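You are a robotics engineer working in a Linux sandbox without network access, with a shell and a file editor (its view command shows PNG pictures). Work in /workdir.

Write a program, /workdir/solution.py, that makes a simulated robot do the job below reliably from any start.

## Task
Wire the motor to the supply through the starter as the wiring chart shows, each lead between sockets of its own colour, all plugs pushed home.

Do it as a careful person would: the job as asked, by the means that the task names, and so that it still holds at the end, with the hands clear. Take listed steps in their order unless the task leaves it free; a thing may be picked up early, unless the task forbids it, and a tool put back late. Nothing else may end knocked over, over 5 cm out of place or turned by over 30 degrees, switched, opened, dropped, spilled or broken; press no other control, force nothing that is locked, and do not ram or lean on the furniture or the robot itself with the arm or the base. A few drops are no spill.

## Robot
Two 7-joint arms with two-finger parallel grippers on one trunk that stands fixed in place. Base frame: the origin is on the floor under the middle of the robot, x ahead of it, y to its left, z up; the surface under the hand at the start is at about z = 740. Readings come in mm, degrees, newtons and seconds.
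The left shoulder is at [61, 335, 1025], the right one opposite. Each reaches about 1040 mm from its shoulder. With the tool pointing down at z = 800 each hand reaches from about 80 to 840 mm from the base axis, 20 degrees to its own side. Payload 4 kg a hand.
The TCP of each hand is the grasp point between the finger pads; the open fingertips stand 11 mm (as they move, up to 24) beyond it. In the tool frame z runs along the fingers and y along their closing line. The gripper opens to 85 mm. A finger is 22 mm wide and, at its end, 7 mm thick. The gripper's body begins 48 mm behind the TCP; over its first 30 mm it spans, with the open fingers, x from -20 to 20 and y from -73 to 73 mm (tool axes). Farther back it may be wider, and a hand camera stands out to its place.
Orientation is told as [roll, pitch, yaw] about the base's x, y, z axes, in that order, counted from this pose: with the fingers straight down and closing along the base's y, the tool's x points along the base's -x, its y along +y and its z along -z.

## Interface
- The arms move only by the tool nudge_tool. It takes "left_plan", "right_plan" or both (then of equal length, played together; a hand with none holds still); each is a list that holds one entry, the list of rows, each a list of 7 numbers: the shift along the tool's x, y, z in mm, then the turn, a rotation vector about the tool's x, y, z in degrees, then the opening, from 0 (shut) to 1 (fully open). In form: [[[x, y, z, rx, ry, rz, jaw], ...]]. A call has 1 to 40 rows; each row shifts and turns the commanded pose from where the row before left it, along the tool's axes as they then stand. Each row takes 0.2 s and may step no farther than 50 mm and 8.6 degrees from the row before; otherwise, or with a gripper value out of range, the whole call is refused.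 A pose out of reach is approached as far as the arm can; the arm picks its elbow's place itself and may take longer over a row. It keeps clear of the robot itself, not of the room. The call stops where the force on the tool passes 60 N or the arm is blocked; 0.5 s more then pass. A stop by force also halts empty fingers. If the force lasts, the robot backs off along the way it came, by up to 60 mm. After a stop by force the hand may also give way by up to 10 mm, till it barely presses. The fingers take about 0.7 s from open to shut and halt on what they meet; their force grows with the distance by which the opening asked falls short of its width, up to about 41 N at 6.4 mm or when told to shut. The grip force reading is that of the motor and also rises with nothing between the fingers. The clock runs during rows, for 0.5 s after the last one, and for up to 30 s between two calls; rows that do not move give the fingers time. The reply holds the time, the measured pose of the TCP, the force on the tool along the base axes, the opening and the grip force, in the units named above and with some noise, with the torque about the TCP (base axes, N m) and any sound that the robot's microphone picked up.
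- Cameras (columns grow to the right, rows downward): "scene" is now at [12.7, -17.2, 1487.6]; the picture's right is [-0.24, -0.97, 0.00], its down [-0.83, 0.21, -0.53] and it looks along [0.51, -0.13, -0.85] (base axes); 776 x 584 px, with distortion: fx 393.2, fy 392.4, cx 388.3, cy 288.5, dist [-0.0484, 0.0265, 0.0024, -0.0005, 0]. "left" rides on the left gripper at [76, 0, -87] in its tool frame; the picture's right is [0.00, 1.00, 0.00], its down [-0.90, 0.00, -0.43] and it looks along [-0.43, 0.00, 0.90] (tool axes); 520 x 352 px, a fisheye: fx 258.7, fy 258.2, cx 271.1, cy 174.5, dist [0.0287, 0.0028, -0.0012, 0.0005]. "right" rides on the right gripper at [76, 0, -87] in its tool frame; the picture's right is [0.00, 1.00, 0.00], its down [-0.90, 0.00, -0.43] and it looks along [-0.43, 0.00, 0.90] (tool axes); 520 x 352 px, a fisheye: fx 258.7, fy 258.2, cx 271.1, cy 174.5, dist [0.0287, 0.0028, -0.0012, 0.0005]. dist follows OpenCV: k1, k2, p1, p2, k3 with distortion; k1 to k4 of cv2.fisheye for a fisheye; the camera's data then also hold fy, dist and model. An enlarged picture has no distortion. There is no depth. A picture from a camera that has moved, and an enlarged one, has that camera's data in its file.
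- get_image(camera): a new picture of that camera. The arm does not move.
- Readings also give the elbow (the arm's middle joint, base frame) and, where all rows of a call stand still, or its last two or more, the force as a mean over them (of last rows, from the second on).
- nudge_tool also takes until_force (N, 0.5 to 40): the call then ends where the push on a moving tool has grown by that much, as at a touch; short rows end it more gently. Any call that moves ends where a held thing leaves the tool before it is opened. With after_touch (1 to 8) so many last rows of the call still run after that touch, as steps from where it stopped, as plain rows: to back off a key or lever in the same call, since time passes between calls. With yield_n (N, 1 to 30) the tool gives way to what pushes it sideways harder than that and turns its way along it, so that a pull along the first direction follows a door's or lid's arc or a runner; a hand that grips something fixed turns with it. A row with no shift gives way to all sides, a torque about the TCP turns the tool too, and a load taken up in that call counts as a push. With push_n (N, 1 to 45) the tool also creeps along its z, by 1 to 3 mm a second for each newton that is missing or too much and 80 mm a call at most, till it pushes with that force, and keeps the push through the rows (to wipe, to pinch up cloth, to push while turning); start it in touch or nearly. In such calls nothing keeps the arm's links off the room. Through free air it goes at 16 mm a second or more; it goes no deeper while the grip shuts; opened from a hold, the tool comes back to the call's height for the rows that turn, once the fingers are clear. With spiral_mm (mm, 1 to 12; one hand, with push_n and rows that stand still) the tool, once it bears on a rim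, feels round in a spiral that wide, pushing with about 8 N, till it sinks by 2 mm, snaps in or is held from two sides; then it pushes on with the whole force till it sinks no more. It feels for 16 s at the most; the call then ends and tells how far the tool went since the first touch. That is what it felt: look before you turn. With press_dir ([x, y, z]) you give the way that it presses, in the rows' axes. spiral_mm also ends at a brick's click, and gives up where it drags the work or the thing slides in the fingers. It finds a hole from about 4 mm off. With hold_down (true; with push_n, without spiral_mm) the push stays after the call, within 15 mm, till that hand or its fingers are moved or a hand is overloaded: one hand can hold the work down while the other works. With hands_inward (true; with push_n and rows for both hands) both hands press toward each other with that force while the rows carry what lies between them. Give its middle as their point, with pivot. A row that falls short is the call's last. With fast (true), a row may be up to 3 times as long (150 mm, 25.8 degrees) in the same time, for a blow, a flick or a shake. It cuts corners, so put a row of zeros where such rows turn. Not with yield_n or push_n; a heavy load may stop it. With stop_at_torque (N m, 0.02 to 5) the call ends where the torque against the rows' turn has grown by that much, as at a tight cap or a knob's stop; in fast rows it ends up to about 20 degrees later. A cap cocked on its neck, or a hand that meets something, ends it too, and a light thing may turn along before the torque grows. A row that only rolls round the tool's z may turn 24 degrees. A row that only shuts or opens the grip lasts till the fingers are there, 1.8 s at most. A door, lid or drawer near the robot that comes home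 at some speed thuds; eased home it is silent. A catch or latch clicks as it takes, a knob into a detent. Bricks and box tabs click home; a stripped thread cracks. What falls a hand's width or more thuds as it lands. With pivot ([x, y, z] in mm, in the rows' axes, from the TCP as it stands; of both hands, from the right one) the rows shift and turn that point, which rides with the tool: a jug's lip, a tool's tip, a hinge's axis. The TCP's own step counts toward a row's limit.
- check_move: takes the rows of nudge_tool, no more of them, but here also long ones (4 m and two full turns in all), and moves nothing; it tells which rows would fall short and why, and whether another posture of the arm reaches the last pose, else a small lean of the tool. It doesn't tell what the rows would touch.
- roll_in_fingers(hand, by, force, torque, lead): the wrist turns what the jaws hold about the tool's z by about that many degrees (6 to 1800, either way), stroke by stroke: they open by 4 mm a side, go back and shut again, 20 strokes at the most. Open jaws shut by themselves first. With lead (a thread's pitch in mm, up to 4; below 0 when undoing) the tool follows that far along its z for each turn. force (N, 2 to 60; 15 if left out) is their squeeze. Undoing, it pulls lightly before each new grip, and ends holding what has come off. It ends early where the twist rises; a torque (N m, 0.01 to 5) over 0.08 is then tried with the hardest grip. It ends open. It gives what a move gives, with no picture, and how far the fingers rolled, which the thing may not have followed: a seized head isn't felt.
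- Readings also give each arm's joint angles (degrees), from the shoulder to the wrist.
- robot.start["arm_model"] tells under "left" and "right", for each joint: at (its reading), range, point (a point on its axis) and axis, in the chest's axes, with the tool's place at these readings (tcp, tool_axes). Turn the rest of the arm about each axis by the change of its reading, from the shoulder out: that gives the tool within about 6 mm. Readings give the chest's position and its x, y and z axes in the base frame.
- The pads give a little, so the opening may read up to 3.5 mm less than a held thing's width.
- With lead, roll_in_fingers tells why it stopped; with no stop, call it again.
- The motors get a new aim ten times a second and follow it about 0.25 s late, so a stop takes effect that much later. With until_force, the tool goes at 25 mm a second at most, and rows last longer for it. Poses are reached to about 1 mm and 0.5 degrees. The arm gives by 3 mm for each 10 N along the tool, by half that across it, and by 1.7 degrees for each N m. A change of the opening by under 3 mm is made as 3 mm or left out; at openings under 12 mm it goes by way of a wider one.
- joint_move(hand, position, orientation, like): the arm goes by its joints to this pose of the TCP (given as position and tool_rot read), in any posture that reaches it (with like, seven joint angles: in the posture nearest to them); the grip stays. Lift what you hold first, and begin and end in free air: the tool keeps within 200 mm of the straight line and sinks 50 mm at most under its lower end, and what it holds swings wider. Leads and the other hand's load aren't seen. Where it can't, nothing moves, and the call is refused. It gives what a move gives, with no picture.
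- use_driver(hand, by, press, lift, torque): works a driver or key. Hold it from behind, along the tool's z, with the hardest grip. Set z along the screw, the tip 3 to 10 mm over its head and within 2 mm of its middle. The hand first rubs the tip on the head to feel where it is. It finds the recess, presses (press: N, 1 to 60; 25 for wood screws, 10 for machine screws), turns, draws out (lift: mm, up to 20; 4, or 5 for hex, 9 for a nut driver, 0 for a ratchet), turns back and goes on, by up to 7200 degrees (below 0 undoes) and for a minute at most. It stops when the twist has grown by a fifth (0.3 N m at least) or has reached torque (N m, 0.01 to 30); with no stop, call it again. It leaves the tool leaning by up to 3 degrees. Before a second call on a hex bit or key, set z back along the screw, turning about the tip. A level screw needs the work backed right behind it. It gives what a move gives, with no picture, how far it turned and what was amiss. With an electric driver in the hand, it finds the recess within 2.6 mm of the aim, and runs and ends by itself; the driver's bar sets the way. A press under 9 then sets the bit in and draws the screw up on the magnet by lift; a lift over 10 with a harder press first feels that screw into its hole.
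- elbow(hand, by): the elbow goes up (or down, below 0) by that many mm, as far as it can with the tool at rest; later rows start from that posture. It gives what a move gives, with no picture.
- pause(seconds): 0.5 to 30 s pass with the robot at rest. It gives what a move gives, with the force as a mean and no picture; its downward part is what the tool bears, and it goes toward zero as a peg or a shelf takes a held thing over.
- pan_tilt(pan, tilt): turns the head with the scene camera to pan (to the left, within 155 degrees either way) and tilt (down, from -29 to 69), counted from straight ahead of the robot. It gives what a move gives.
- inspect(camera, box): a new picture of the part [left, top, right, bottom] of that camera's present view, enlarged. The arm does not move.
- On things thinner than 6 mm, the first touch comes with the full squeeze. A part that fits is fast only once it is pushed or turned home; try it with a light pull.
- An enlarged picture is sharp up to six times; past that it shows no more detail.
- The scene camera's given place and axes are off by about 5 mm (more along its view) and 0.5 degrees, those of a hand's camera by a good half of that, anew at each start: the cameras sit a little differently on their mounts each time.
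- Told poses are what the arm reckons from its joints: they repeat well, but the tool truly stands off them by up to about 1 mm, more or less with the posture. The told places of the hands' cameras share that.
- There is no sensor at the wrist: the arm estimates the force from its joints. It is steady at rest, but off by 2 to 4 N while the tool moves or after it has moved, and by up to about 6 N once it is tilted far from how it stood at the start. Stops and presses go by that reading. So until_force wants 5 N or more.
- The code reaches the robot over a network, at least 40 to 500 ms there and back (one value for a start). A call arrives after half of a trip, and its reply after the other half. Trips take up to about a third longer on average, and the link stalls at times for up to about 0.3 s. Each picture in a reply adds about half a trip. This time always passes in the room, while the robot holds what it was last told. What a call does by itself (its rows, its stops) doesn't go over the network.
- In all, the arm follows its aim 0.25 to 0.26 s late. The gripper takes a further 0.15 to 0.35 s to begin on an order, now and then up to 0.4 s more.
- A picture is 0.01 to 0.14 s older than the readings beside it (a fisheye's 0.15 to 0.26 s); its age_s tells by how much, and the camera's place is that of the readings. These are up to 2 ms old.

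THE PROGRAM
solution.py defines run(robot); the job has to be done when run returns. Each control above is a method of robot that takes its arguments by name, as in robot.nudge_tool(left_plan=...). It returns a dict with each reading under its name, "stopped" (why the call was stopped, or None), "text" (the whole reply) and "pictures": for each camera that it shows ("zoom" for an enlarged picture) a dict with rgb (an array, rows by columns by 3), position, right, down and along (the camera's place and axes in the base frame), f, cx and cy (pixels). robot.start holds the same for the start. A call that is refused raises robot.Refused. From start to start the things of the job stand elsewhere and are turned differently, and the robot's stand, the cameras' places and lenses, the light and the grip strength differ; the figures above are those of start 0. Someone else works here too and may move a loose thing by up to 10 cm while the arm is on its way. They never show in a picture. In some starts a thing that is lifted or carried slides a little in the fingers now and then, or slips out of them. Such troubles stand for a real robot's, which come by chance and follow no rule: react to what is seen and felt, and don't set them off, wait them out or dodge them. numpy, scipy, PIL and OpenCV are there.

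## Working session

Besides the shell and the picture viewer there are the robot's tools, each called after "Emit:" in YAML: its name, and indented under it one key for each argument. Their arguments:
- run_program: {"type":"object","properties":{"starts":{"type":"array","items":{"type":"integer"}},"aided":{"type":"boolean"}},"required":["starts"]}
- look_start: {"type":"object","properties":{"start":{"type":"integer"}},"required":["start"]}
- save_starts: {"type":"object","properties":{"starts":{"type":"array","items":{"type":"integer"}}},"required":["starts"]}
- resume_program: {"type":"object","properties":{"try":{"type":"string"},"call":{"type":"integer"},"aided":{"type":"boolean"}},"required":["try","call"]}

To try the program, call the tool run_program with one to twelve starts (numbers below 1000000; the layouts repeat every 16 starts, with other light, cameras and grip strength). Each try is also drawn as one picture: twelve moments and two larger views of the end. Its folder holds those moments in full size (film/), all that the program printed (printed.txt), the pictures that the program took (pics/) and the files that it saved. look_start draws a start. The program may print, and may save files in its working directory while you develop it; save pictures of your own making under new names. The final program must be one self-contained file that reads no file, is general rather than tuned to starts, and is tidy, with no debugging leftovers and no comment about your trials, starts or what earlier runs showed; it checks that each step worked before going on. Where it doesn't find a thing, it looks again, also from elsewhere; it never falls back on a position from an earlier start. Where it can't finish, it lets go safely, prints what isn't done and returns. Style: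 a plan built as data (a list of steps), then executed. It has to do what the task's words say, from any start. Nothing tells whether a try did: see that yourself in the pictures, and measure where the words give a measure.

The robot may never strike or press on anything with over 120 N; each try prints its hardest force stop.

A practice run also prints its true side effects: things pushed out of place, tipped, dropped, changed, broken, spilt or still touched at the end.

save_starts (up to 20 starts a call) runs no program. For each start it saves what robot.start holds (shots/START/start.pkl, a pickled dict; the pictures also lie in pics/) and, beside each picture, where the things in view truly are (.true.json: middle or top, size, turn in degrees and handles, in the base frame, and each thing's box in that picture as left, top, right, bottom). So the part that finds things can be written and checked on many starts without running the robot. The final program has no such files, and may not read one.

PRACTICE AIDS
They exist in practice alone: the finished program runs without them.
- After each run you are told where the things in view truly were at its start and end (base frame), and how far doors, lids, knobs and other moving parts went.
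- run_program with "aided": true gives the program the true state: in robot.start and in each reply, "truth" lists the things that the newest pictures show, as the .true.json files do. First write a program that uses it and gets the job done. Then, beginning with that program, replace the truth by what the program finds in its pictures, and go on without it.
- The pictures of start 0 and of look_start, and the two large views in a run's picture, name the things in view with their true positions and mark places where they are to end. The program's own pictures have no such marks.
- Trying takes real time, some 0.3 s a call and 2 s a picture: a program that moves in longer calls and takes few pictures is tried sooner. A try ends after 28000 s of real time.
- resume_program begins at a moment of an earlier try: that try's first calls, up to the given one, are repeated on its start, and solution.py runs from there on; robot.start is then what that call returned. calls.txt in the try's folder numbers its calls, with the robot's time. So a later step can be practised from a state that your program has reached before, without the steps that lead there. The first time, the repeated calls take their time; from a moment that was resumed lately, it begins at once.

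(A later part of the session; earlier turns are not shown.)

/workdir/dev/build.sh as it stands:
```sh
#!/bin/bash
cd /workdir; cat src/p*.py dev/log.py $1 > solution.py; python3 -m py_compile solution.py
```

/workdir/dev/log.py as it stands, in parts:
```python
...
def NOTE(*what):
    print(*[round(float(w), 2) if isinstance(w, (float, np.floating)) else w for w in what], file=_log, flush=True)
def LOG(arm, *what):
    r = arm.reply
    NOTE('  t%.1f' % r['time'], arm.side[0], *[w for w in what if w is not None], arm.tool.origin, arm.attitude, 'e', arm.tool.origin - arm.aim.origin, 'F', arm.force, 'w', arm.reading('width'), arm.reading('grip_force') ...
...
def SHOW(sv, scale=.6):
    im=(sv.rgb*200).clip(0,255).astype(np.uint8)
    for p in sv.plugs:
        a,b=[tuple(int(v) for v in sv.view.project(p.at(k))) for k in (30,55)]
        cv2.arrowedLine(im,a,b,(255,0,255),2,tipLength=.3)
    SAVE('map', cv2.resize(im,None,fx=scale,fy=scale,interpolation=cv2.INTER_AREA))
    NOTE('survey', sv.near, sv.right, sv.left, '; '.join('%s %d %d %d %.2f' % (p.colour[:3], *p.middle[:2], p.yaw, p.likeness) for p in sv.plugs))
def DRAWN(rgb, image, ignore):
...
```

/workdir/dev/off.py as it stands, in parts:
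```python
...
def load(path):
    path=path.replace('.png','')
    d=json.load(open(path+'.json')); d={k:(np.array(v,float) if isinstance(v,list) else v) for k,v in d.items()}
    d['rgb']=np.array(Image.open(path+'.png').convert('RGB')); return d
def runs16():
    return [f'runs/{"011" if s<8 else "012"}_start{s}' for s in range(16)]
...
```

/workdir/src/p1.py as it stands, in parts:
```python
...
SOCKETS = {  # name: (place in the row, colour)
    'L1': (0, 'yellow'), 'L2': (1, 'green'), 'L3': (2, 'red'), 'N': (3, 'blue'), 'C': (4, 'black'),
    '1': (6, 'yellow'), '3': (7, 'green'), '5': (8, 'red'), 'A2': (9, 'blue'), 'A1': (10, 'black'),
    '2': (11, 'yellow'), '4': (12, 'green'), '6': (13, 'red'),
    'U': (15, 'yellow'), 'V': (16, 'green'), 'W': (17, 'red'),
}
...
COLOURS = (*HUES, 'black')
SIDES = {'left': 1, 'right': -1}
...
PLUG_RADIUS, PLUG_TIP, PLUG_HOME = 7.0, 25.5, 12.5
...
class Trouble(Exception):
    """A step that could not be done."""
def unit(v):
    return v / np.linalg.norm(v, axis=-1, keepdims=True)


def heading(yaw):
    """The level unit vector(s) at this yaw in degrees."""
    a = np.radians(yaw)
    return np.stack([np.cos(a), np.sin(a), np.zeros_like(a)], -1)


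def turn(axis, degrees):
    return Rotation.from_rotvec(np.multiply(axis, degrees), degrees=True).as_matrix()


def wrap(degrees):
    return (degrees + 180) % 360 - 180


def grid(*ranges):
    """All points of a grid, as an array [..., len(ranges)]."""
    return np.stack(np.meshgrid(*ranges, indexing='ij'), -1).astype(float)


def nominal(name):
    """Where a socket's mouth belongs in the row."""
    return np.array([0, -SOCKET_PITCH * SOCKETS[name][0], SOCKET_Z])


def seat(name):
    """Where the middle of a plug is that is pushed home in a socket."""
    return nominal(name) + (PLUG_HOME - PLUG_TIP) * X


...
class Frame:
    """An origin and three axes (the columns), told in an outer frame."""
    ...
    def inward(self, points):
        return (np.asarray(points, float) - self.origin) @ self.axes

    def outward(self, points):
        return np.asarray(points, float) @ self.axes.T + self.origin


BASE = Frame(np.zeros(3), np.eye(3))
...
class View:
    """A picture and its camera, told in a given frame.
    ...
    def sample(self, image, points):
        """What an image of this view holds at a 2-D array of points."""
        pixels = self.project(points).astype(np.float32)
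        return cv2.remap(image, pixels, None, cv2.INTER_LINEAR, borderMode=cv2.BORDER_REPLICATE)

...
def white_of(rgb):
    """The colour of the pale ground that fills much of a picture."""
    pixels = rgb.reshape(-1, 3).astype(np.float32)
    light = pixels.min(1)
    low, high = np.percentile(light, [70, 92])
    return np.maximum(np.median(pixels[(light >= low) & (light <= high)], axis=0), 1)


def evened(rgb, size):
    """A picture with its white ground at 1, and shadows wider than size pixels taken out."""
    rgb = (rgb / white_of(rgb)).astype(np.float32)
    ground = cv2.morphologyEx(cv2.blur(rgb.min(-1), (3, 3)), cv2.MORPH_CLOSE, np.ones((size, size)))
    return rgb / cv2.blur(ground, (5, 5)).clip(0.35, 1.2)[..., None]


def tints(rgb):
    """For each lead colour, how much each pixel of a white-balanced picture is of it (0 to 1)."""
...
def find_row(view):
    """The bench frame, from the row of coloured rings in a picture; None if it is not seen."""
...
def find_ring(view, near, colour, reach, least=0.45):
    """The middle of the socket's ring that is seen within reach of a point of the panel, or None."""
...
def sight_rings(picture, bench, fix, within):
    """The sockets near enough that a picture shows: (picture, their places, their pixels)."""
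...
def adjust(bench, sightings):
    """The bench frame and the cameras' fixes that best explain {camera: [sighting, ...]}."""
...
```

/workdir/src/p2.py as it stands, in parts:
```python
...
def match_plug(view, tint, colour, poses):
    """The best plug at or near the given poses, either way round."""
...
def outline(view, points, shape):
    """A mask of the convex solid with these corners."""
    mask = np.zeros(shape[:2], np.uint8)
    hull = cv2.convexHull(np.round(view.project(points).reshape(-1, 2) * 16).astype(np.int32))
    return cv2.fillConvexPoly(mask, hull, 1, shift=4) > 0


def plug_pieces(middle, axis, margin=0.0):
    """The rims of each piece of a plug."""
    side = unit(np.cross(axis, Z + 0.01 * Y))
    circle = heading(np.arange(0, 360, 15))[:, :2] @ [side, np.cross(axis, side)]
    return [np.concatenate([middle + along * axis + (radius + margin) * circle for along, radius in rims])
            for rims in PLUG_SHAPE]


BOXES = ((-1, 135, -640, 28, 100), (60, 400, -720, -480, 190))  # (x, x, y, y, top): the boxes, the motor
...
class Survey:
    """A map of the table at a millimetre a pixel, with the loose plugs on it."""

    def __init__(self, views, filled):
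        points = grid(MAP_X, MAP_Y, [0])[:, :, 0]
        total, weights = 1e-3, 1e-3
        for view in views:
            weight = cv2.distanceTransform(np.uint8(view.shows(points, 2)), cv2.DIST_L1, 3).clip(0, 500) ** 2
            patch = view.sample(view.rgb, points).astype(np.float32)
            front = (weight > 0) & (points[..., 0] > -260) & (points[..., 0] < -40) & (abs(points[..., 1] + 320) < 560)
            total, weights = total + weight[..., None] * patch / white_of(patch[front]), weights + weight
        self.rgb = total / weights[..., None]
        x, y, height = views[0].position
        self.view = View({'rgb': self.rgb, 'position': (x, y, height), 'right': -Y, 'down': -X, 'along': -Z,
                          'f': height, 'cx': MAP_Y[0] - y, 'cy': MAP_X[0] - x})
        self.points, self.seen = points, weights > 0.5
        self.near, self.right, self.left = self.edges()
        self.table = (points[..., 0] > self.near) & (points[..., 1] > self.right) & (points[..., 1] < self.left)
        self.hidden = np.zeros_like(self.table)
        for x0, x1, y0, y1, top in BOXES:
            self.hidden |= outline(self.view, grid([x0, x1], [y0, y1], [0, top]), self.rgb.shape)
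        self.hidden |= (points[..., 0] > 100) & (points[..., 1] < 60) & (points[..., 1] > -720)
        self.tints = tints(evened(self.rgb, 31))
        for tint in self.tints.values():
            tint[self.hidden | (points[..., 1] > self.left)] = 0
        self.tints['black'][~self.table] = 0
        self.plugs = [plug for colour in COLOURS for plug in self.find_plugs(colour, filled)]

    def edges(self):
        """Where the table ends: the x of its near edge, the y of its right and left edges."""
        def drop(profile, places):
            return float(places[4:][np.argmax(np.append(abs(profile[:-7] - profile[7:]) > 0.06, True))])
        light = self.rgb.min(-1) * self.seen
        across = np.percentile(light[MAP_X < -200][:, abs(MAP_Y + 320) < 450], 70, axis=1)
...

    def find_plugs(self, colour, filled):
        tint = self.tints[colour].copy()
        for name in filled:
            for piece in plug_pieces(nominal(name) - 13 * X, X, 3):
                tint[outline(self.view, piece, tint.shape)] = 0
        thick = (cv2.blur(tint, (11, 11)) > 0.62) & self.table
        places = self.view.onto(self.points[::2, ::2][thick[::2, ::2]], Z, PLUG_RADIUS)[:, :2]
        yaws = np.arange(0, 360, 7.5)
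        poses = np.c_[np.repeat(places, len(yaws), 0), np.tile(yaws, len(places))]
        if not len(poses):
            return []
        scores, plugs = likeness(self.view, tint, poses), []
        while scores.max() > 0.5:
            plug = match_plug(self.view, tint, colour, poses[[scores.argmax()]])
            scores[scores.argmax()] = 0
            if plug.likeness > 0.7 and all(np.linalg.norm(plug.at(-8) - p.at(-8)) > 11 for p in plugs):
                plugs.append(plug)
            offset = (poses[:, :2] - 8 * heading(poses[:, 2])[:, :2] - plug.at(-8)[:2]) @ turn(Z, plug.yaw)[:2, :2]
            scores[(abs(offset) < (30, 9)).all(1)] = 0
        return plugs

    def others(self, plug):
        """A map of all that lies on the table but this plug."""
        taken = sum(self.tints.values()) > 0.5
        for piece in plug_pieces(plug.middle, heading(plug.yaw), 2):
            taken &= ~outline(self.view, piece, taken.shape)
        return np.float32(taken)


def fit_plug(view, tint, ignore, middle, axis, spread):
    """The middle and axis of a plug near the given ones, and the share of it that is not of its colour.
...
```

View /workdir/tmp/a.png

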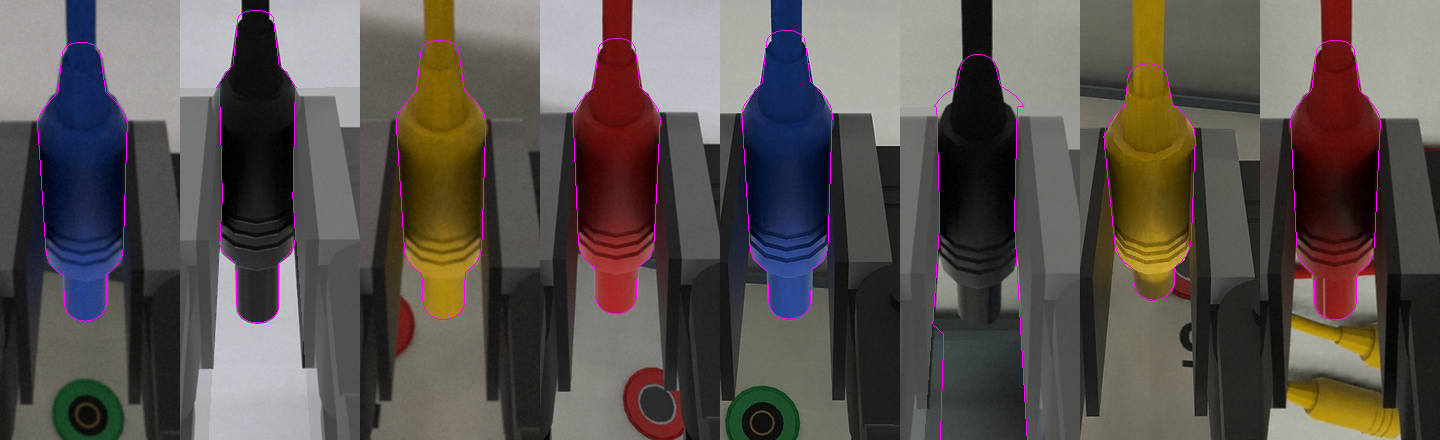

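```bash
cd /workdir && cat > src/p3.py <<'EOF'


# ------------------------------------------------------------------ arms

DOWN = np.diag([-1.0, 1.0, -1.0])
REST_JOINTS = [-78, 30, -92, 90, 40, 76, 145]
WRIST_LENGTH = 310.0


def tool_axes(attitude):
    """The tool's axes for (yaw, lean, roll): lean tips the fingers ahead, roll to the left."""
    yaw, lean, roll = attitude
    return turn(Z, yaw) @ turn(X, roll) @ turn(Y, -lean) @ DOWN


class Arm:
    """One arm with its gripper and camera, moved through poses (place, attitude) in the bench frame."""

    def __init__(self, robot, side):
        self.robot, self.side, self.sign = robot, side, SIDES[side]
        self.bench, self.fix = BASE, np.zeros(6)
        self.reply, self.attitude = robot.start, np.zeros(3)
        self.jaw, self.resting = 1.0, False
        self.held = None  # middle and axis of the plug between the fingers, in the tool frame
        self.aim = self.tool
        self.lens = View(robot.start['pictures'][side], self.tool)

    def reading(self, name):
        return np.array(self.reply[f'{self.side}_{name}'], float)

    @property
    def tool(self):
        """The measured tool frame."""
        axes = Rotation.from_euler('xyz', self.reading('tool_rot'), degrees=True).as_matrix() @ DOWN
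        return Frame(self.bench.inward(self.reading('position')), self.bench.axes.T @ axes)

    @property
    def force(self): #dev
        return self.reading('force') @ self.bench.axes #dev
 #dev
    @property #dev
    def holding(self):
        """Whether the fingers are shut on a plug's body."""
        return 11.5 < self.reading('width') < 15.5 and self.jaw == 0

    @property
    def tip(self):
        """Where the tip of the held plug is."""
        return self.tool.outward(self.held[0] + PLUG_TIP * self.held[1])

    @property
    def shoulder(self):
        return self.bench.inward([61, 335 * self.sign, 1025])

    def resync(self):
        """Takes the measured pose for the commanded one."""
        self.aim = self.tool

    def bearing(self, place):
        """The yaw from the shoulder to a place."""
        x, y, _ = place - self.shoulder
        return float(np.degrees(np.arctan2(y, x)))

    def strain(self, place, attitude):
        """How near a pose is to the ends of the arm's range: 0 at ease, above 10 hardly in reach."""
        stretch = np.linalg.norm(place - WRIST_LENGTH * tool_axes(attitude)[:, 2] - self.shoulder)
        twist = self.sign * (attitude[0] - self.bearing(place))
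        return max(0, abs(stretch - 495) - 185) / 4 + max(0, abs(twist - 110) - 125) / 5

    def eased(self, place, yaw, lean):
        """The pose at a place, as near to this lean and to no roll as the arm is at ease in."""
        options = [(yaw, lean + more, roll) for more in range(-15, 46, 5) for roll in range(-30, 31, 10)]
        return place, min(options, key=lambda a: abs(a[1] - lean) + 1.5 * abs(a[2]) + 12 * self.strain(place, a))

    def rows(self, poses, step, swing=6.5, gently=False):
        """Rows that lead straight through poses, and the frame and attitude that they end in."""
        at, attitude = self.aim, self.attitude
        rows = []
        for place, goal in poses:
            start, goal = at.origin, np.asarray(goal, float)
            count = max(np.linalg.norm(place - start) / step, np.linalg.norm(goal - attitude) / swing + 0.3)
            count = max(int(1.6 * count) + 1, 12) if gently else int(count) + 1
            shares = np.arange(1, count + 1) / count
            for share in (1 - np.cos(np.pi * shares)) / 2 if gently else shares:
                point, axes = start + share * (place - start), tool_axes(attitude + share * (goal - attitude))
                spin = Rotation.from_matrix(at.axes.T @ axes).as_rotvec(degrees=True)
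                spin *= min(1, 1.3 * swing / max(np.linalg.norm(spin), 1e-9))
                rows.append([*map(float, at.inward(point)), *map(float, spin), float(self.jaw)])
                at = Frame(point, at.axes @ turn(spin, 1))
            attitude = goal
        return rows, (at, attitude)

    def can_reach(self, poses):
        """Whether the arm can go through these poses from where it is."""
        try:
            reply = self.robot.check_move(**{f'{self.side}_plan': [self.rows(poses, 300, 45)[0]]})
        except self.robot.Refused as refusal:
            NOTE('  check refused', refusal) #dev
            return False
        NOTE('  check', self.side, len(self.rows(poses, 300, 45)[0]), reply['text'][:260]) #dev
        return 'every row is in reach' in reply['text']

    def play(self, rows, **options):
        """Runs rows; returns why they were stopped, or None."""
        self.resting = False
        for part in np.array_split(rows, (len(rows) + 39) // 40):
            self.reply = self.robot.nudge_tool(**{f'{self.side}_plan': [part.tolist()]}, **options)
            if self.reply['stopped']:
                self.resync()
                return self.reply['stopped']
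        return None

    def go(self, *poses, step=45, gently=False, **options):
        """Moves through poses; returns why it was stopped, or None."""
        rows, (self.aim, self.attitude) = self.rows(poses, step, gently=gently)
        stopped = self.play(rows, **options)
        LOG(self, 'go', len(rows), stopped) #dev
        return stopped

    def move(self, *poses, **options):
        """Moves through free air, and checks that it arrived with what it holds."""
        stopped = self.go(*poses, **options)
        if self.held and not self.holding:
            raise Trouble('the plug slipped out of the fingers')
        if stopped or np.linalg.norm(self.tool.origin - self.aim.origin) > 8:
            self.resync()
            raise Trouble(f'the {self.side} hand did not arrive ({stopped or "out of reach"})')

    def shifted(self, shift):
        """The commanded pose, moved aside."""
        return self.aim.origin + shift, self.attitude

    def wait(self):
        self.play([[0.0] * 6 + [float(self.jaw)]])

    def grip(self, opening):
        self.jaw, self.held = opening / 85, None
        self.wait()
        LOG(self, 'grip') #dev

    def rest(self):
        """Takes the hand up and out of the head camera's view, with the elbow out."""
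        if self.resting:
            return
        yaw, lean = 20 * self.sign, 20
        self.reply = self.robot.joint_move(hand=self.side, position=[480, 480 * self.sign, 1120],
                                           orientation=[0, -lean, yaw], like=REST_JOINTS)
        self.attitude, self.resting = np.array([yaw, lean, 0.0]), True
        self.resync()
        LOG(self, 'rest', self.reply['stopped']) #dev

    def picture(self, points=None):
        """A picture by the hand's camera, of all that it sees or enlarged round some points."""
        self.wait()
        self.resync()
        if points is None:
            return self.robot.get_image(camera=self.side)['pictures'][self.side]
        box = self.lens.box(self.tool.inward(points))
        return self.robot.inspect(camera=self.side, box=box)['pictures']['zoom']


# ------------------------------------------------------------------ grasps

FINGER_REACH, HOVER = 23.0, 90.0
GRIPPER = np.array([(i * x, j * y, z) for i in (-1, 1) for j in (-1, 0, 1) for x, y, z in (
    (11, 22, 23), (12, 27, 0), (14, 42, -20), (20, 64, -42), (20, 66, -75), (42, 62, -100))], float)


def grasp_pose(point, yaw, lean):
    """The pose in which the fingertips end just under a plug's body, on both sides of a point of its axis."""
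    attitude = np.array([yaw, lean, 0.0])
    fingers = tool_axes(attitude)[:, 2]
    height = FINGER_REACH * np.cos(np.radians(lean)) + 11 * abs(np.sin(np.radians(lean))) - PLUG_RADIUS
    return point + fingers * height / fingers[2], attitude


def pointing(held, tip, yaw=0):
    """The pose that holds a plug level, with its tip at a place."""
    middle, axis = held
    attitude = np.array([yaw, np.degrees(np.arctan2(axis[2], -axis[0])), 0])
    return tip - tool_axes(attitude) @ (middle + PLUG_TIP * axis), attitude


def clearance(pose, filled):
    """How far the gripper in this pose stays, level, from the boxes and the plugs that are in."""
    points = pose[0] + GRIPPER @ tool_axes(pose[1]).T
    solids = [*BOXES, *[(-50, 0, nominal(name)[1] - 7, nominal(name)[1] + 7, 53) for name in filled]]
    gaps = [np.hypot(np.maximum(abs(points[:, 0] - (x0 + x1) / 2) - (x1 - x0) / 2, 0),
                     np.maximum(abs(points[:, 1] - (y0 + y1) / 2) - (y1 - y0) / 2, 0))[points[:, 2] < top + 8]
            for x0, x1, y0, y1, top in solids]
    return np.concatenate([*gaps, [np.inf]]).min()


@dataclass
class Grasp:
    """A way to take a plug: where along it, how far turned from it, and with what lean."""
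    arm: Arm
    plug: Plug
    along: float = -11
    twist: float = 0
    lean: float = 15
    cost: float = 0

    @property
    def opening(self):
        return 25 + 0.45 * abs(self.twist)

    @property
    def pose(self):
        point = self.plug.at(self.along)
        easiest = self.arm.bearing(point) + 110 * self.arm.sign
        return grasp_pose(point, easiest + wrap(self.plug.yaw + self.twist - easiest), self.lean)

    @property
    def held(self):
        """How the plug will sit in the fingers."""
        place, attitude = self.pose
        tool, axis = Frame(place, tool_axes(attitude)), heading(attitude[0])
        return tool.inward(self.plug.at(self.along) - self.along * axis), axis @ tool.axes

    @property
    def approach(self):
        place, attitude = self.pose
        return [(place + 180 * Z, attitude), (place + HOVER * Z, attitude)]


def grasps(survey, plug, arms, filled):
    """The ways to take a plug that keep clear of the boxes, with what speaks against each as its cost."""
    others, found = survey.others(plug), []
    for along, twist in grid([-11, -17, -4], [0, -14, 14, -28, 28]).reshape(-1, 2):
        half = 22.5 + 0.225 * abs(twist)
        footprint = grid(range(-14, 15), np.arange(-half, half), [-4])[:, :, 0] @ turn(Z, plug.yaw + twist).T
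        crowd = survey.view.sample(others, plug.at(along) + footprint).sum()
        for arm in arms:
            for lean in (15, 5, 22, -5):
                grasp = Grasp(arm, plug, along, twist, lean)
                room, strain = clearance(grasp.pose, filled), arm.strain(*grasp.pose)
                if room > 2 and strain < 14:
                    grasp.cost = (crowd / 10 + abs(along + 11) / 4 + abs(twist) / 3 + abs(lean - 14) / 4
                                  + 2 * max(0, 8 - room) + strain)
                    found.append(grasp)
    return found


# ------------------------------------------------------------------ routes

HANG_Z, TOUCH_Z, STAND_OFF = 450.0, 395.0, 40.0


def hanging(arm, point, height=HANG_Z):
    """The pose in which the free plug of a held lead hangs over a point of the table."""
    yaw = arm.bearing(point)
    return arm.eased(point * [1, 1, 0] + 45 * heading(yaw) + height * Z, yaw, 35)


def lifting(grasp):
    """The way up that draws a lead off the table."""
    return [hanging(grasp.arm, np.array([-140, grasp.plug.middle[1], 0]))]


def plugging(held, name):
    """The way from above to a socket, and into it."""
    return [pointing(held, nominal(name) + shift) for shift in (50 * Z - STAND_OFF * X, -STAND_OFF * X, 22 * X)]


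def landing(arm, spot):
    """The way that sets the free plug of a hanging lead on a spot."""
    return [hanging(arm, spot), hanging(arm, spot, TOUCH_Z)]


def folding(arm, held, spot, yaw, side):
    """The way that lays a hanging lead down as a U, with the free plug on a spot and the held one beside it."""
    berth = Frame(spot, turn(Z, yaw))
    tip = berth.outward([PLUG_TIP, 40 * side, PLUG_RADIUS])
    return [*landing(arm, berth.outward([20, 0, 0])), arm.eased(berth.outward([-70, 0, 265]), yaw, 25),
            arm.eased(berth.outward([-70, 25 * side, 130]), yaw, 15),
            pointing(held, tip + 40 * Z, yaw), pointing(held, tip + 3 * Z, yaw)]


def landing_spots(survey, name, other):
    """Spots (cost, place) for a lead's free plug, from which it goes to the other socket."""
    side = np.sign(nominal(other)[1] - nominal(name)[1])
    spots = []
    for distance, angle in grid([210, 245, 280], range(95, 176, 8)).reshape(-1, 2):
        way = heading(side * angle)
        spot = nominal(name) * Y - 70 * X + distance * way
        cost = (100 * survey.crowding(spot - 25 * way, side * angle, 55, 45) + abs(distance - 255) / 15
                + max(0, survey.near + 110 - spot[0]) / 4 + max(0, spot[0] + 150) / 4)
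        spots.append((cost, spot))
    return sorted(spots, key=lambda s: s[0])


def berths(survey, arm, goal=None):
    """Places (cost, spot, yaw, side) to lay a lead down: out of the sockets' way, or near the y of goal."""
    found = []
    for x, y, side in grid([-70, -20, 30], np.arange(survey.right + 50, survey.left - 50, 20), [-1, 1]).reshape(-1, 3):
        spot = np.array([x, y, 0])
        middle = spot + 20 * side * Y
        astray = max(0, 400 - abs(middle[1] - nominal('W')[1] / 2)) if goal is None else abs(y - goal) / 4
        for yaw in (0.4 * arm.bearing(spot), 0.8 * arm.bearing(spot)):
            strain = arm.strain(*grasp_pose(middle + PLUG_RADIUS * Z, yaw, 15))
            if astray < 60 and strain < 8:
                crowd = (2 * survey.crowding(middle, yaw, 50, 52)
                         + survey.crowding(middle - 125 * heading(yaw), yaw, 75, 45))
                found.append((100 * crowd + astray / 2 + strain + abs(x + 20) / 25, spot, yaw, side))
    return sorted(found, key=lambda b: b[0])
EOF
python3 - <<'EOF'
p=open('/workdir/src/p2.py').read()
p=p.replace('''    def __init__(self, views, filled):
        points''','''    def __init__(self, views):
        points''')
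p=p.replace('''        self.tints = tints(evened(self.rgb, 31))
        for tint in self.tints.values():
            tint[self.hidden | (points[..., 1] > self.left)] = 0
        self.tints['black'][~self.table] = 0
        self.plugs = [plug for colour in COLOURS for plug in self.find_plugs(colour, filled)]
''','''        self.tints = tints(evened(self.rgb, 31))
        self.filled = {name for name in SOCKETS if self.has_plug(name)}
        for tint in self.tints.values():
            tint[self.hidden | (points[..., 1] > self.left)] = 0
        self.tints['black'][~self.table] = 0
        self.plugs = [plug for colour in COLOURS for plug in self.find_plugs(colour)]
        self.taken = sum(self.tints.values()) > 0.5
        self.busy = np.float32(self.taken | self.hidden | ~self.table)
        for plug in self.plugs:
            self.busy[outline(self.view, plug_pieces(plug.middle, heading(plug.yaw), 6)[1], self.busy.shape)] = 2
''')
p=p.replace('''    def find_plugs(self, colour, filled):
        tint = self.tints[colour].copy()
        for name in filled:
            for piece in plug_pieces(nominal(name) - 13 * X, X, 3):
''','''    def has_plug(self, name):
        """Whether a plug of the right colour stands out of a socket."""
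        side = unit(np.cross(X, seat(name) - self.view.position))
        body = seat(name) + grid(range(-24, -9, 2), [-3, 0, 3]) @ [X, side]
        share = self.view.sample(self.tints[SOCKETS[name][1]], body).mean()
        self.shares = {**getattr(self, 'shares', {}), name: round(float(share), 2)} #dev
        return share > 0.75

    def find_plugs(self, colour):
        tint = self.tints[colour].copy()
        for name in self.filled:
            for piece in plug_pieces(seat(name), X, 3):
''')
p=p.replace('''        taken = sum(self.tints.values()) > 0.5
        for piece in plug_pieces(plug.middle, heading(plug.yaw), 2):
            taken &= ~outline(self.view, piece, taken.shape)
        return np.float32(taken)
''','''        taken = np.float32(self.taken)
        for piece in plug_pieces(plug.middle, heading(plug.yaw), 2):
            taken[outline(self.view, piece, taken.shape)] = 0
        return taken

    def crowding(self, middle, yaw, length, width):
        """The share of an oblong, of this half length and half width, that is not bare table."""
        oblong = grid(np.arange(-length, length, 2), np.arange(-width, width, 2), [0])[:, :, 0]
        return float(self.view.sample(self.busy, middle * [1, 1, 0] + oblong @ turn(Z, yaw).T).mean())
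''')
open('/workdir/src/p2.py','w').write(p)
EOF
cat > src/p4.py <<'EOF'


# ------------------------------------------------------------------ the work

FEELING = [(0, 0), (0, 0), (0, 2.5), (0, -2.5), (2.5, 0), (-2.5, 0), (0, 5), (0, -5)]  # (y, z) from a hole's middle


class Wiring:
    """The robot at the bench, with what it knows of the job so far."""

    def __init__(self, robot):
        self.robot = robot
        self.arms = {side: Arm(robot, side) for side in SIDES}
        self.bench, self.head_fix = BASE, np.zeros(6)
        self.overview, self.sightings = None, {}
        self.map = None  # the newest survey
        self.laid = None  # where the free plug of the half plugged lead should lie, and the plugs seen before

    # -------------------------------------------------------------- looking

    def rest(self):
        for arm in self.arms.values():
            arm.rest()

    def head_pictures(self):
        """Three enlarged pictures that cover the table, with both hands out of the way."""
        self.rest()
        view = View(self.overview, self.bench, self.head_fix)
        boxes = [view.box(grid([-345, 230], [y, y - 450], [0])) for y in (330, -90, -510)]
        return [self.robot.inspect(camera='scene', box=box)['pictures']['zoom'] for box in boxes]

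    def survey(self):
        self.map = Survey([View(p, self.bench, self.head_fix) for p in self.head_pictures()])
        SHOW(self.map) #dev

    def refine(self):
        self.bench, fixes = adjust(self.bench, self.sightings)
        self.head_fix = fixes['scene']
        for side, arm in self.arms.items():
            arm.bench, arm.fix = self.bench, fixes.get(side, arm.fix)
            arm.resync()

    def find_sockets(self):
        """Finds the row of sockets with the head camera."""
        self.rest()
        for pan, tilt in ((-5, 55), (-20, 50), (12, 50), (-5, 40)):
            self.robot.pan_tilt(pan=pan, tilt=tilt)
            self.overview = self.robot.get_image(camera='scene')['pictures']['scene']
            self.bench = find_row(View(self.overview)) or BASE
            if self.bench is not BASE:
                self.sightings['scene'] = [sight_rings(p, self.bench, self.head_fix, 2000) for p in self.head_pictures()]
                if sum(len(places) for _, places, _ in self.sightings['scene']) >= 12:
                    return self.refine()
        raise Trouble('the sockets are not to be seen')

    def calibrate(self, side):
        """Looks at the sockets from several sides to learn how a hand's camera sits."""
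        arm, seen = self.arms[side], []
        target = nominal('N' if side == 'left' else '2')
        for yaw, lean, roll in ((0, 10, 0), (-30, 15, 0), (0, 30, 8), (35, 15, 0), (0, 15, -25)):
            attitude = (yaw * arm.sign, lean, roll * arm.sign)
            arm.go((target - tool_axes(attitude) @ (arm.lens.position + 225 * arm.lens.axes[2]), attitude))
            seen.append(sight_rings(arm.picture(), self.bench, arm.fix, 330))
        if sum(len(places) >= 3 for _, places, _ in seen) < 3:
            raise Trouble(f'the {side} camera does not see the sockets')
        self.sightings[side] = seen
        arm.rest()
        self.refine()
        NOTE('calib', side, [len(s[1]) for s in seen], self.bench.origin, self.bench.axes[1, 0] * 57.3, arm.fix, self.head_fix) #dev

    def sight(self, arm, name):
        """Measures, just before a socket, how the plug sits in the fingers; returns the socket's mouth."""
        colour, (middle, axis) = SOCKETS[name][1], arm.held
        picture = arm.picture([arm.tool.outward(middle - 42 * axis), *(nominal(name) + grid([0], [-18, 18], [18])[0, :, 0])])
        view = View(picture, Frame(self.bench.outward(arm.tool.origin), self.bench.axes @ arm.tool.axes), arm.fix)
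        tint = tints(view.rgb / white_of(view.rgb))[colour]
        ignore = outline(view, arm.tool.inward(nominal(name) + grid([0], [-11, 11], [-10.5, 30])), tint.shape)
        for sign in (-1, 1) if colour == 'black' else ():
            ignore |= outline(view, grid([-11, 11], [6.3 * sign, 45 * sign], [-50, FINGER_REACH]), tint.shape)
        *held, mismatch = fit_plug(view, tint, ignore, middle, axis, np.array([4, 1.5, 1.2, 5, 1]))
        ring = find_ring(View(picture, self.bench, arm.fix), nominal(name), colour, 5, 0.3)
        NOTE('  sight', name, mismatch, None if ring is None else ring - nominal(name)) #dev
        if mismatch > 0.15 or not -10 < pointing(held, 0)[1][1] < 28 or abs(held[0][0] + 10) > 12:
            raise Trouble(f'the {colour} plug has slid in the fingers')
        arm.held = held
        return nominal(name) if ring is None else ring

    def gap(self, arm, name):
        """How far the plug in a socket is from home, seen from above; None if there is no plug."""
        attitude = (0, 0, 0)
        arm.move((seat(name) + [-5, 0, 85], attitude))
        view = View(arm.picture(seat(name) + grid([-48, 25], [-20, 20], [0])), self.bench, arm.fix)
        tint = tints(view.rgb / white_of(view.rgb))[SOCKETS[name][1]]
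        ignore = outline(view, nominal(name) + grid([-8, 8], [-16, 16], [-11, 40]), tint.shape)
        middle, _, mismatch = fit_plug(view, tint, ignore, seat(name), X, np.array([5, 1.5, 0.05, 0.3, 1]))
        NOTE('  gap', name, seat(name) - middle, mismatch) #dev
        return (seat(name) - middle)[0] if mismatch < 0.2 else None

    # -------------------------------------------------------------- taking and laying

    @staticmethod
    def choose(options):
        """The cheapest of the options (cost, grasp, onward route, ...) that its arm can follow."""
        tried = set()
        for cost, grasp, route, *rest in sorted(options, key=lambda option: option[0]):
            kind = (grasp.arm.side, id(grasp.plug), grasp.lean, np.sign(grasp.twist), str(rest))
            if kind not in tried and len(tried) < 40:
                tried.add(kind)
                if grasp.arm.can_reach([*grasp.approach, grasp.pose, *route(grasp, *rest)]):
                    NOTE('chosen', cost, rest) #dev
                    return grasp, *rest
        return None

    def pick(self, grasp):
        """Takes a plug up from the table."""
        arm, plug = grasp.arm, grasp.plug
        NOTE('pick', arm.side, plug.colour, plug.middle, plug.yaw, grasp.along, grasp.twist, grasp.lean, grasp.cost) #dev
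        arm.jaw = grasp.opening / 85
        arm.move(*grasp.approach)
        view = View(arm.picture(plug.middle + grid([-55, 55], [-55, 55], [0])), self.bench, arm.fix)
        tint = tints(evened(view.rgb, 91))[plug.colour]
        nearby = grid(range(-10, 11), range(-10, 11), range(-12, 13, 4)).reshape(-1, 3)
        grasp.plug = match_plug(view, tint, plug.colour, nearby + [*plug.middle[:2], plug.yaw])
        NOTE('  seen', grasp.plug.middle - plug.middle, wrap(grasp.plug.yaw - plug.yaw), grasp.plug.likeness) #dev
        if grasp.plug.likeness < 0.65 or abs(wrap(grasp.plug.yaw - plug.yaw)) > 30:
            raise Trouble(f'the {plug.colour} plug is not where it was seen')
        place, attitude = grasp.pose
        attitude[0] = arm.attitude[0] + wrap(attitude[0] - arm.attitude[0])
        arm.move((place + 30 * Z, attitude), (place + 18 * Z, attitude))
        arm.go((place, attitude), step=5, until_force=14)
        if arm.tool.origin[2] > place[2] + 5:
            raise Trouble('something lies under the fingers')
        self.clasp(grasp)
        arm.move(arm.shifted(50 * Z), step=20)

    @staticmethod
    def clasp(grasp):
        arm, (middle, axis) = grasp.arm, grasp.held
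        arm.grip(0)
        if not arm.holding:
            raise Trouble(f'the {grasp.plug.colour} plug was missed')
        arm.held = middle + (arm.aim.origin - arm.tool.origin)[2] * arm.tool.axes[2], axis

    @staticmethod
    def release(arm):
        """Opens the fingers a little and draws them up and away."""
        arm.grip(24)
        arm.resync()
        arm.move(arm.shifted(-45 * arm.tool.axes[:, 2]), step=15)

    def set_down(self, arm, near):
        """Lays the held plug on a bare spot of the table before the sockets."""
        spots = grid(range(-230, -110, 20), near[1] + np.arange(-60, 61, 20), [0]).reshape(-1, 3)
        spot = min(spots, key=lambda s: self.map.crowding(s, 0, 35, 28) + np.linalg.norm(s - near) / 2000)
        place, attitude = grasp_pose(spot + PLUG_RADIUS * Z, 0, 12)
        arm.go((place + 80 * Z, attitude), step=25)
        arm.go((place + 3 * Z, attitude), step=5, until_force=8)

    def let_go(self):
        """Lays down what is held, and takes both hands up."""
        for arm in self.arms.values():
            if not arm.resting:
                arm.resync()
                if arm.holding:
                    arm.go(arm.shifted(-np.clip(arm.aim.origin[0] + 75, 0, 40) * X), step=8)
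                    arm.go(arm.shifted(max(0, 110 - arm.aim.origin[2]) * Z), step=20)
                    self.set_down(arm, arm.aim.origin * Y - 150 * X)
                arm.grip(26)
                arm.go(arm.shifted(max(0, 170 - arm.aim.origin[2]) * Z), step=25)

    # -------------------------------------------------------------- plugging

    def insert(self, arm, name):
        """Feels the held plug into a socket, pushes it home and lets go."""
        arm.move(plugging(arm.held, name)[0], step=30)
        for offset in FEELING:
            arm.move(plugging(arm.held, name)[1], step=15)
            mouth = self.sight(arm, name) + (0, *offset)
            arm.move(pointing(arm.held, mouth - 15 * X), pointing(arm.held, mouth - 4 * X), step=12)
            arm.go(pointing(arm.held, mouth + 7 * X), step=1, until_force=7)
            NOTE('  felt', offset, arm.tip - mouth) #dev
            if arm.tip[0] > 2.5:
                break
            eye = arm.tool.outward(arm.lens.position)
            middle, axis = arm.held
            arm.held = middle - (arm.tip - eye) * arm.tip[0] / (arm.tip - eye)[0] @ arm.tool.axes, axis
        else:
            raise Trouble(f'the plug does not find socket {name}')
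        arm.go(pointing(arm.held, mouth + [PLUG_HOME + 12, 0, 1.5]), step=2)
        NOTE('  pushed', arm.tip - mouth) #dev
        arm.go(pointing(arm.held, mouth + np.clip(arm.tip[0], 0, PLUG_HOME + 8) * X), step=4)
        self.release(arm)
        self.settle(arm, name)

    def settle(self, arm, name):
        """Checks that the plug in a socket is home, and else presses it in from behind."""
        for _ in range(3):
            gap = self.gap(arm, name)
            if gap is None:
                raise Trouble(f'no plug is seen in socket {name}')
            if gap < 1.8:
                return
            place, attitude = grasp_pose(seat(name) - (gap + 42) * X + 2 * Z, 0, 10)
            arm.grip(22)
            arm.move((place + 50 * Z, attitude), (place, attitude), step=15)
            arm.grip(8.5)
            arm.go(arm.shifted((gap + 30) * X), step=2, until_force=30)
            arm.go((place, attitude), step=6)
            self.release(arm)
        raise Trouble(f'the plug in socket {name} does not go home')

    def start_lead(self, ends, plugs):
        """Plugs one end of a loose lead in, and leaves the other end where it can be taken. Tells if it could."""
        def route(grasp, name, spot):
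            return [*lifting(grasp), *landing(grasp.arm, spot), *plugging(grasp.held, name)]

        options = []
        for name, other in (ends, ends[::-1]):
            spots = landing_spots(self.map, name, other)[:2]
            for plug in plugs:
                for grasp in grasps(self.map, plug, self.arms.values(), self.map.filled):
                    strain = grasp.arm.strain(*plugging(grasp.held, name)[2])
                    if strain < 12:
                        options += [(grasp.cost + cost + strain + abs(plug.middle[1] - spot[1]) / 100,
                                     grasp, route, name, spot) for cost, spot in spots]
        choice = self.choose(options)
        if choice:
            grasp, name, spot = choice
            self.laid = spot, self.map.plugs
            self.pick(grasp)
            self.plug_hanging(grasp, name, spot)
        return bool(choice)

    def plug_hanging(self, grasp, name, spot):
        arm = grasp.arm
        for pose in (*lifting(grasp), *landing(arm, spot)):
            arm.move(pose, gently=True)
        self.insert(arm, name)

    def finish_lead(self, name, other):
        """Plugs in the free end of the lead that is in the other socket."""
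        spot, before = self.laid or (nominal(other), [])

        def doubt(plug):
            unmoved = any(np.linalg.norm(plug.middle - old.middle) < 8 for old in before)
            return np.linalg.norm(plug.middle - spot) + 200 * unmoved

        plugs = [plug for plug in self.map.plugs if plug.colour == SOCKETS[name][1]
                 and np.linalg.norm(plug.at(-PLUG_TIP) - seat(other)) < 400]
        if not plugs:
            raise Trouble(f'the free end of the lead in socket {other} is not seen')
        ways = grasps(self.map, min(plugs, key=doubt), self.arms.values(), self.map.filled)
        choice = self.choose([(grasp.cost + grasp.arm.strain(*plugging(grasp.held, name)[2]), grasp,
                               lambda g: [g.approach[1], *plugging(g.held, name)]) for grasp in ways])
        if not choice:
            raise Trouble(f'the free end of the lead in socket {other} cannot be taken')
        self.pick(choice[0])
        self.insert(choice[0].arm, name)

    def park(self, plugs, goal=None):
        """Lays the lead of one of these plugs down elsewhere."""
        def route(grasp, *berth):
            return [*lifting(grasp), *folding(grasp.arm, grasp.held, *berth)]

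        options = []
        for arm in self.arms.values():
            places = berths(self.map, arm, goal)[:12:3]
            for plug in plugs:
                options += [(grasp.cost + cost + abs(plug.middle[1] - berth[0][1]) / 50, grasp, route, *berth)
                            for grasp in grasps(self.map, plug, [arm], self.map.filled) for cost, *berth in places]
        choice = self.choose(options)
        if not choice:
            raise Trouble('no lead lies so that it can be moved')
        grasp, *berth = choice
        self.pick(grasp)
        *high, middle, low, over, down = route(grasp, *berth)
        for pose in high:
            grasp.arm.move(pose, gently=True)
        grasp.arm.move(middle, low, over, step=25)
        grasp.arm.go(down, step=5, until_force=10)
        self.release(grasp.arm)

    def connect(self, *ends):
        """Joins two sockets with a lead, after taking away the leads that it would cover."""
        colour = SOCKETS[ends[0]][1]
        left, right = (nominal(name)[1] for name in ends)
        for _ in range(14):
            self.survey()
            empty = [name for name in ends if name not in self.map.filled]
            covered = [p for p in self.map.plugs if right - 30 < p.middle[1] < left + 30 and p.middle[0] < 0]
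            wanted = [p for p in covered if p.colour == colour] or [p for p in self.map.plugs if p.colour == colour]
            NOTE('CONNECT', ends, empty) #dev
            try:
                if not empty:
                    return
                if len(empty) == 1:
                    self.finish_lead(*empty, *set(ends) - set(empty))
                elif any(p.colour != colour for p in covered):
                    self.park([p for p in covered if p.colour != colour])
                elif not self.start_lead(ends, wanted):
                    self.park(wanted, (left + right) / 2)
            except Trouble as trouble:
                print(f'{ends[0]} to {ends[1]}: {trouble}; trying again')
                NOTE('TROUBLE', trouble) #dev
                self.let_go()
        raise Trouble(f'{ends[0]} and {ends[1]} could not be joined')
EOF
cat > dev/e1.py <<'EOF'
def run(robot):
    w=Wiring(robot); w.find_sockets(); w.calibrate('left'); w.calibrate('right')
    _pickle.dump((w.bench.origin,w.bench.axes,w.head_fix,w.overview,{s:a.fix for s,a in w.arms.items()}),open('state.pkl','wb'))
    NOTE('CALIBRATED')
    for ends in (('2','U'),('4','V')):
        w.connect(*ends)
EOF
sed -i "s/NOTE('survey', sv.near, sv.right, sv.left,/NOTE('survey', {k: v for k, v in sv.shares.items() if v > .2}, len(sv.plugs),/" dev/log.py
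cat > tmp/t4.py <<'EOF'
exec(open('dev/off.py').read())
B=pickle.load(open('tmp/benches2.pkl','rb')); ims=[]
for s,d in enumerate(runs16()):
    P=[load(f) for f in sorted(glob.glob(d+'/pics/*.png'))[3:]]
    bench=Frame(*B[s][:2])
    t=time.time(); sv=Survey([View(p,bench,B[s][2]) for p in P[1:]]); t=time.time()-t
    print(s,'%.1fs'%t,len(sv.plugs),{k:v for k,v in sv.shares.items() if v>.2})
EOF
python3 tmp/t4.py; dev/build.sh dev/e1.py
```

```text
0 1.2s 16 {}
1 1.1s 16 {}
2 1.1s 16 {'U': 0.28}
3 1.1s 16 {}
4 1.0s 16 {}
5 1.1s 16 {}
6 1.1s 16 {}
7 1.1s 16 {}
8 1.1s 16 {}
9 1.0s 16 {}
10 1.1s 16 {}
11 1.1s 16 {}
12 1.1s 16 {}
13 1.1s 16 {}
14 1.1s 16 {}
15 1.1s 16 {}
```

Emit:
run_program:
  starts: [0,13,2,7]

```text
start 0: the program crashed; ended at 507 s after 318 calls; force stops 0; side effects: none; picture: runs/017_start0/film.png
truly, at the start (base frame, mm): yellow lead middle [395.0, -134.0, 743.0]; yellow plug middle [502.0, -87.0, 747.0], turned -77.0 degrees; yellow plug middle [512.0, -132.0, 747.0], turned -77.0 degrees; green lead middle [513.0, 175.0, 743.0]; green plug middle [596.0, 255.0, 747.0], turned -54.0 degrees; green plug middle [623.0, 218.0, 747.0], turned -54.0 degrees; red lead middle [352.0, -344.0, 743.0]; red plug middle [459.0, -297.0, 747.0], turned -77.0 degrees; red plug middle [469.0, -342.0, 747.0], turned -77.0 degrees; blue lead middle [371.0, 44.0, 743.0]; blue plug middle [477.0, 94.0, 747.0], turned -76.0 degrees; blue plug middle [487.0, 50.0, 747.0], turned -76.0 degrees; black lead middle [280.0, -471.0, 743.0]; black plug middle [397.0, -470.0, 747.0], turned -100.0 degrees; black plug middle [388.0, -515.0, 747.0], turned -100.0 degrees; yellow lead middle [411.0, -430.0, 743.0]
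truly, at the end (base frame, mm): yellow lead middle [451.0, -311.0, 761.0]; yellow plug middle [556.0, -244.0, 785.0], turned -90.0 degrees; yellow plug middle [556.0, -388.0, 785.0], turned -91.0 degrees; green lead middle [513.0, 175.0, 743.0]; green plug middle [596.0, 255.0, 747.0], turned -54.0 degrees; green plug middle [623.0, 218.0, 747.0], turned -54.0 degrees; red lead middle [419.0, -615.0, 743.0]; red plug middle [517.0, -660.0, 747.0], turned -134.0 degrees; red plug middle [515.0, -684.0, 747.0], turned -112.0 degrees; blue lead middle [371.0, 44.0, 743.0]; blue plug middle [477.0, 94.0, 747.0], turned -76.0 degrees; blue plug middle [487.0, 50.0, 747.0], turned -76.0 degrees; black lead middle [280.0, -472.0, 743.0]; black plug middle [397.0, -470.0, 747.0], turned -98.0 degrees; black plug middle [388.0, -515.0, 747.0], turned -100.0 degrees; yellow lead middle [494.0, -555.0, 743.0]
4 to V: the right hand did not arrive (out of reach); trying again
4 to V: the right hand did not arrive (out of reach); trying again
4 to V: the right hand did not arrive (out of reach); trying again
4 to V: the right hand did not arrive (out of reach); trying again
4 to V: the right hand did not arrive (out of reach); trying again
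4 to V: the right hand did not arrive (out of reach); trying again
4 to V: no plug is seen in socket 4; trying again
4 to V: no plug is seen in socket V; trying again
4 to V: no lead lies so that it can be moved; trying again
4 to V: no lead lies so that it can be moved; trying again
4 to V: no lead lies so that it can be moved; trying again
4 to V: no lead lies so that it can be moved; trying again
Traceback (most recent call last):
  File "solution.py", line 1090, in run
    w.connect(*ends)
    ~~~~~~~~~^^^^^^^
  File "solution.py", line 1054, in connect
    raise Trouble(f'{ends[0]} and {ends[1]} could not be joined')
<run_path>.Trouble: 4 and V could not be joined

start 13: the program ran to its end; ended at 325 s after 199 calls; force stops 0; side effects: none; picture: runs/017_start13/film.png
truly, at the start (base frame, mm): yellow lead middle [567.0, 40.0, 743.0]; yellow plug middle [684.0, 50.0, 747.0], turned -96.0 degrees; yellow plug middle [679.0, 5.0, 747.0], turned -96.0 degrees; green lead middle [593.0, 417.0, 743.0]; green plug middle [709.0, 402.0, 747.0], turned -108.0 degrees; green plug middle [695.0, 359.0, 747.0], turned -108.0 degrees; red lead middle [537.0, -119.0, 743.0]; red plug middle [653.0, -118.0, 747.0], turned -98.0 degrees; red plug middle [646.0, -162.0, 747.0], turned -103.0 degrees; blue lead middle [508.0, 264.0, 743.0]; blue plug middle [625.0, 274.0, 747.0], turned -96.0 degrees; blue plug middle [620.0, 229.0, 747.0], turned -96.0 degrees; black lead middle [440.0, -292.0, 743.0]; black plug middle [556.0, -304.0, 747.0], turned -107.0 degrees; black plug middle [542.0, -348.0, 747.0], turned -107.0 degrees; yellow lead middle [542.0, -205.0, 743.0]
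truly, at the end (base frame, mm): yellow lead middle [567.0, 40.0, 743.0]; yellow plug middle [684.0, 50.0, 747.0], turned -96.0 degrees; yellow plug middle [679.0, 5.0, 747.0], turned -96.0 degrees; green lead middle [593.0, 417.0, 743.0]; green plug middle [709.0, 402.0, 747.0], turned -108.0 degrees; green plug middle [695.0, 359.0, 747.0], turned -108.0 degrees; red lead middle [568.0, -510.0, 743.0]; red plug middle [675.0, -516.0, 747.0], turned -111.0 degrees; red plug middle [683.0, -549.0, 747.0], turned -99.0 degrees; blue lead middle [508.0, 264.0, 743.0]; blue plug middle [625.0, 274.0, 747.0], turned -96.0 degrees; blue plug middle [620.0, 229.0, 747.0], turned -96.0 degrees; black lead middle [574.0, -447.0, 744.0]; black plug middle [689.0, -450.0, 747.0], turned -99.0 degrees; black plug middle [675.0, -418.0, 747.0], turned -60.0 degrees; yellow lead middle [605.0, -158.0, 762.0]

start 2: the program crashed; ended at 463 s after 305 calls; force stops 0; side effects: none; picture: runs/017_start2/film.png
truly, at the start (base frame, mm): yellow lead middle [409.0, -42.0, 743.0]; yellow plug middle [518.0, 1.0, 747.0], turned -80.0 degrees; yellow plug middle [526.0, -44.0, 747.0], turned -80.0 degrees; green lead middle [384.0, 319.0, 743.0]; green plug middle [496.0, 284.0, 747.0], turned -118.0 degrees; green plug middle [474.0, 244.0, 747.0], turned -118.0 degrees; red lead middle [400.0, -211.0, 743.0]; red plug middle [516.0, -193.0, 747.0], turned -92.0 degrees; red plug middle [514.0, -238.0, 747.0], turned -92.0 degrees; blue lead middle [379.0, 234.0, 743.0]; blue plug middle [484.0, 181.0, 747.0], turned -128.0 degrees; blue plug middle [454.0, 144.0, 747.0], turned -127.0 degrees; black lead middle [331.0, -377.0, 743.0]; black plug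 middle [446.0, -357.0, 747.0], turned -92.0 degrees; black plug middle [445.0, -403.0, 747.0], turned -91.0 degrees; yellow lead middle [473.0, -338.0, 743.0]
truly, at the end (base frame, mm): yellow lead middle [409.0, -42.0, 743.0]; yellow plug middle [518.0, 1.0, 747.0], turned -80.0 degrees; yellow plug middle [526.0, -44.0, 747.0], turned -80.0 degrees; green lead middle [384.0, 319.0, 743.0]; green plug middle [496.0, 284.0, 747.0], turned -118.0 degrees; green plug middle [474.0, 244.0, 747.0], turned -118.0 degrees; red lead middle [474.0, -540.0, 743.0]; red plug middle [587.0, -534.0, 747.0], turned -105.0 degrees; red plug middle [586.0, -578.0, 747.0], turned -96.0 degrees; blue lead middle [377.0, 217.0, 743.0]; blue plug middle [484.0, 181.0, 747.0], turned -128.0 degrees; blue plug middle [455.0, 118.0, 747.0], turned -133.0 degrees; black lead middle [474.0, -474.0, 744.0]; black plug middle [589.0, -480.0, 747.0], turned -96.0 degrees; black plug middle [565.0, -417.0, 747.0], turned -48.0 degrees; yellow lead middle [507.0, -215.0, 767.0]
4 to V: the right hand did not arrive (out of reach); trying again
4 to V: no plug is seen in socket 4; trying again
4 to V: the plug in socket V does not go home; trying again
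4 to V: no lead lies so that it can be moved; trying again
4 to V: no lead lies so that it can be moved; trying again
4 to V: no lead lies so that it can be moved; trying again
4 to V: no lead lies so that it can be moved; trying again
4 to V: no lead lies so that it can be moved; trying again
4 to V: no lead lies so that it can be moved; trying again
4 to V: no lead lies so that it can be moved; trying again
4 to V: no lead lies so that it can be moved; trying again
4 to V: no lead lies so that it can be moved; trying again
Traceback (most recent call last):
  File "solution.py", line 1090, in run
    w.connect(*ends)
    ~~~~~~~~~^^^^^^^
  File "solution.py", line 1054, in connect
    raise Trouble(f'{ends[0]} and {ends[1]} could not be joined')
<run_path>.Trouble: 4 and V could not be joined

start 7: the program crashed; ended at 31 s after 22 calls; force stops 0; side effects: none; picture: runs/017_start7/film.png
truly, at the start (base frame, mm): yellow lead middle [505.0, -92.0, 743.0]; yellow plug middle [622.0, -86.0, 747.0], turned -98.0 degrees; yellow plug middle [615.0, -131.0, 747.0], turned -98.0 degrees; green lead middle [410.0, 149.0, 743.0]; green plug middle [515.0, 199.0, 747.0], turned -76.0 degrees; green plug middle [527.0, 155.0, 747.0], turned -76.0 degrees; red lead middle [437.0, -270.0, 743.0]; red plug middle [553.0, -277.0, 747.0], turned -104.0 degrees; red plug middle [542.0, -321.0, 747.0], turned -104.0 degrees; blue lead middle [420.0, 62.0, 743.0]; blue plug middle [531.0, 99.0, 747.0], turned -83.0 degrees; blue plug middle [537.0, 53.0, 747.0], turned -83.0 degrees; black lead middle [528.0, -566.0, 743.0]; black plug middle [626.0, -502.0, 747.0], turned -68.0 degrees; black plug middle [643.0, -545.0, 747.0], turned -68.0 degrees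; yellow lead middle [517.0, -360.0, 743.0]
truly, at the end (base frame, mm): yellow lead middle [505.0, -92.0, 743.0]; yellow plug middle [622.0, -86.0, 747.0], turned -98.0 degrees; yellow plug middle [615.0, -131.0, 747.0], turned -98.0 degrees; green lead middle [410.0, 149.0, 743.0]; green plug middle [515.0, 199.0, 747.0], turned -76.0 degrees; green plug middle [527.0, 155.0, 747.0], turned -76.0 degrees; red lead middle [437.0, -270.0, 743.0]; red plug middle [553.0, -277.0, 747.0], turned -104.0 degrees; red plug middle [542.0, -321.0, 747.0], turned -104.0 degrees; blue lead middle [420.0, 62.0, 743.0]; blue plug middle [531.0, 99.0, 747.0], turned -83.0 degrees; blue plug middle [537.0, 53.0, 747.0], turned -83.0 degrees; black lead middle [528.0, -566.0, 743.0]; black plug middle [626.0, -502.0, 747.0], turned -68.0 degrees; black plug middle [643.0, -545.0, 747.0], turned -68.0 degrees; yellow lead middle [517.0, -360.0, 743.0]
Traceback (most recent call last):
  File "solution.py", line 1086, in run
    w=Wiring(robot); w.find_sockets(); w.calibrate('left'); w.calibrate('right')
                                       ~~~~~~~~~~~^^^^^^^^
  File "solution.py", line 813, in calibrate
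    raise Trouble(f'the {side} camera does not see the sockets')
<run_path>.Trouble: the left camera does not see the sockets
```

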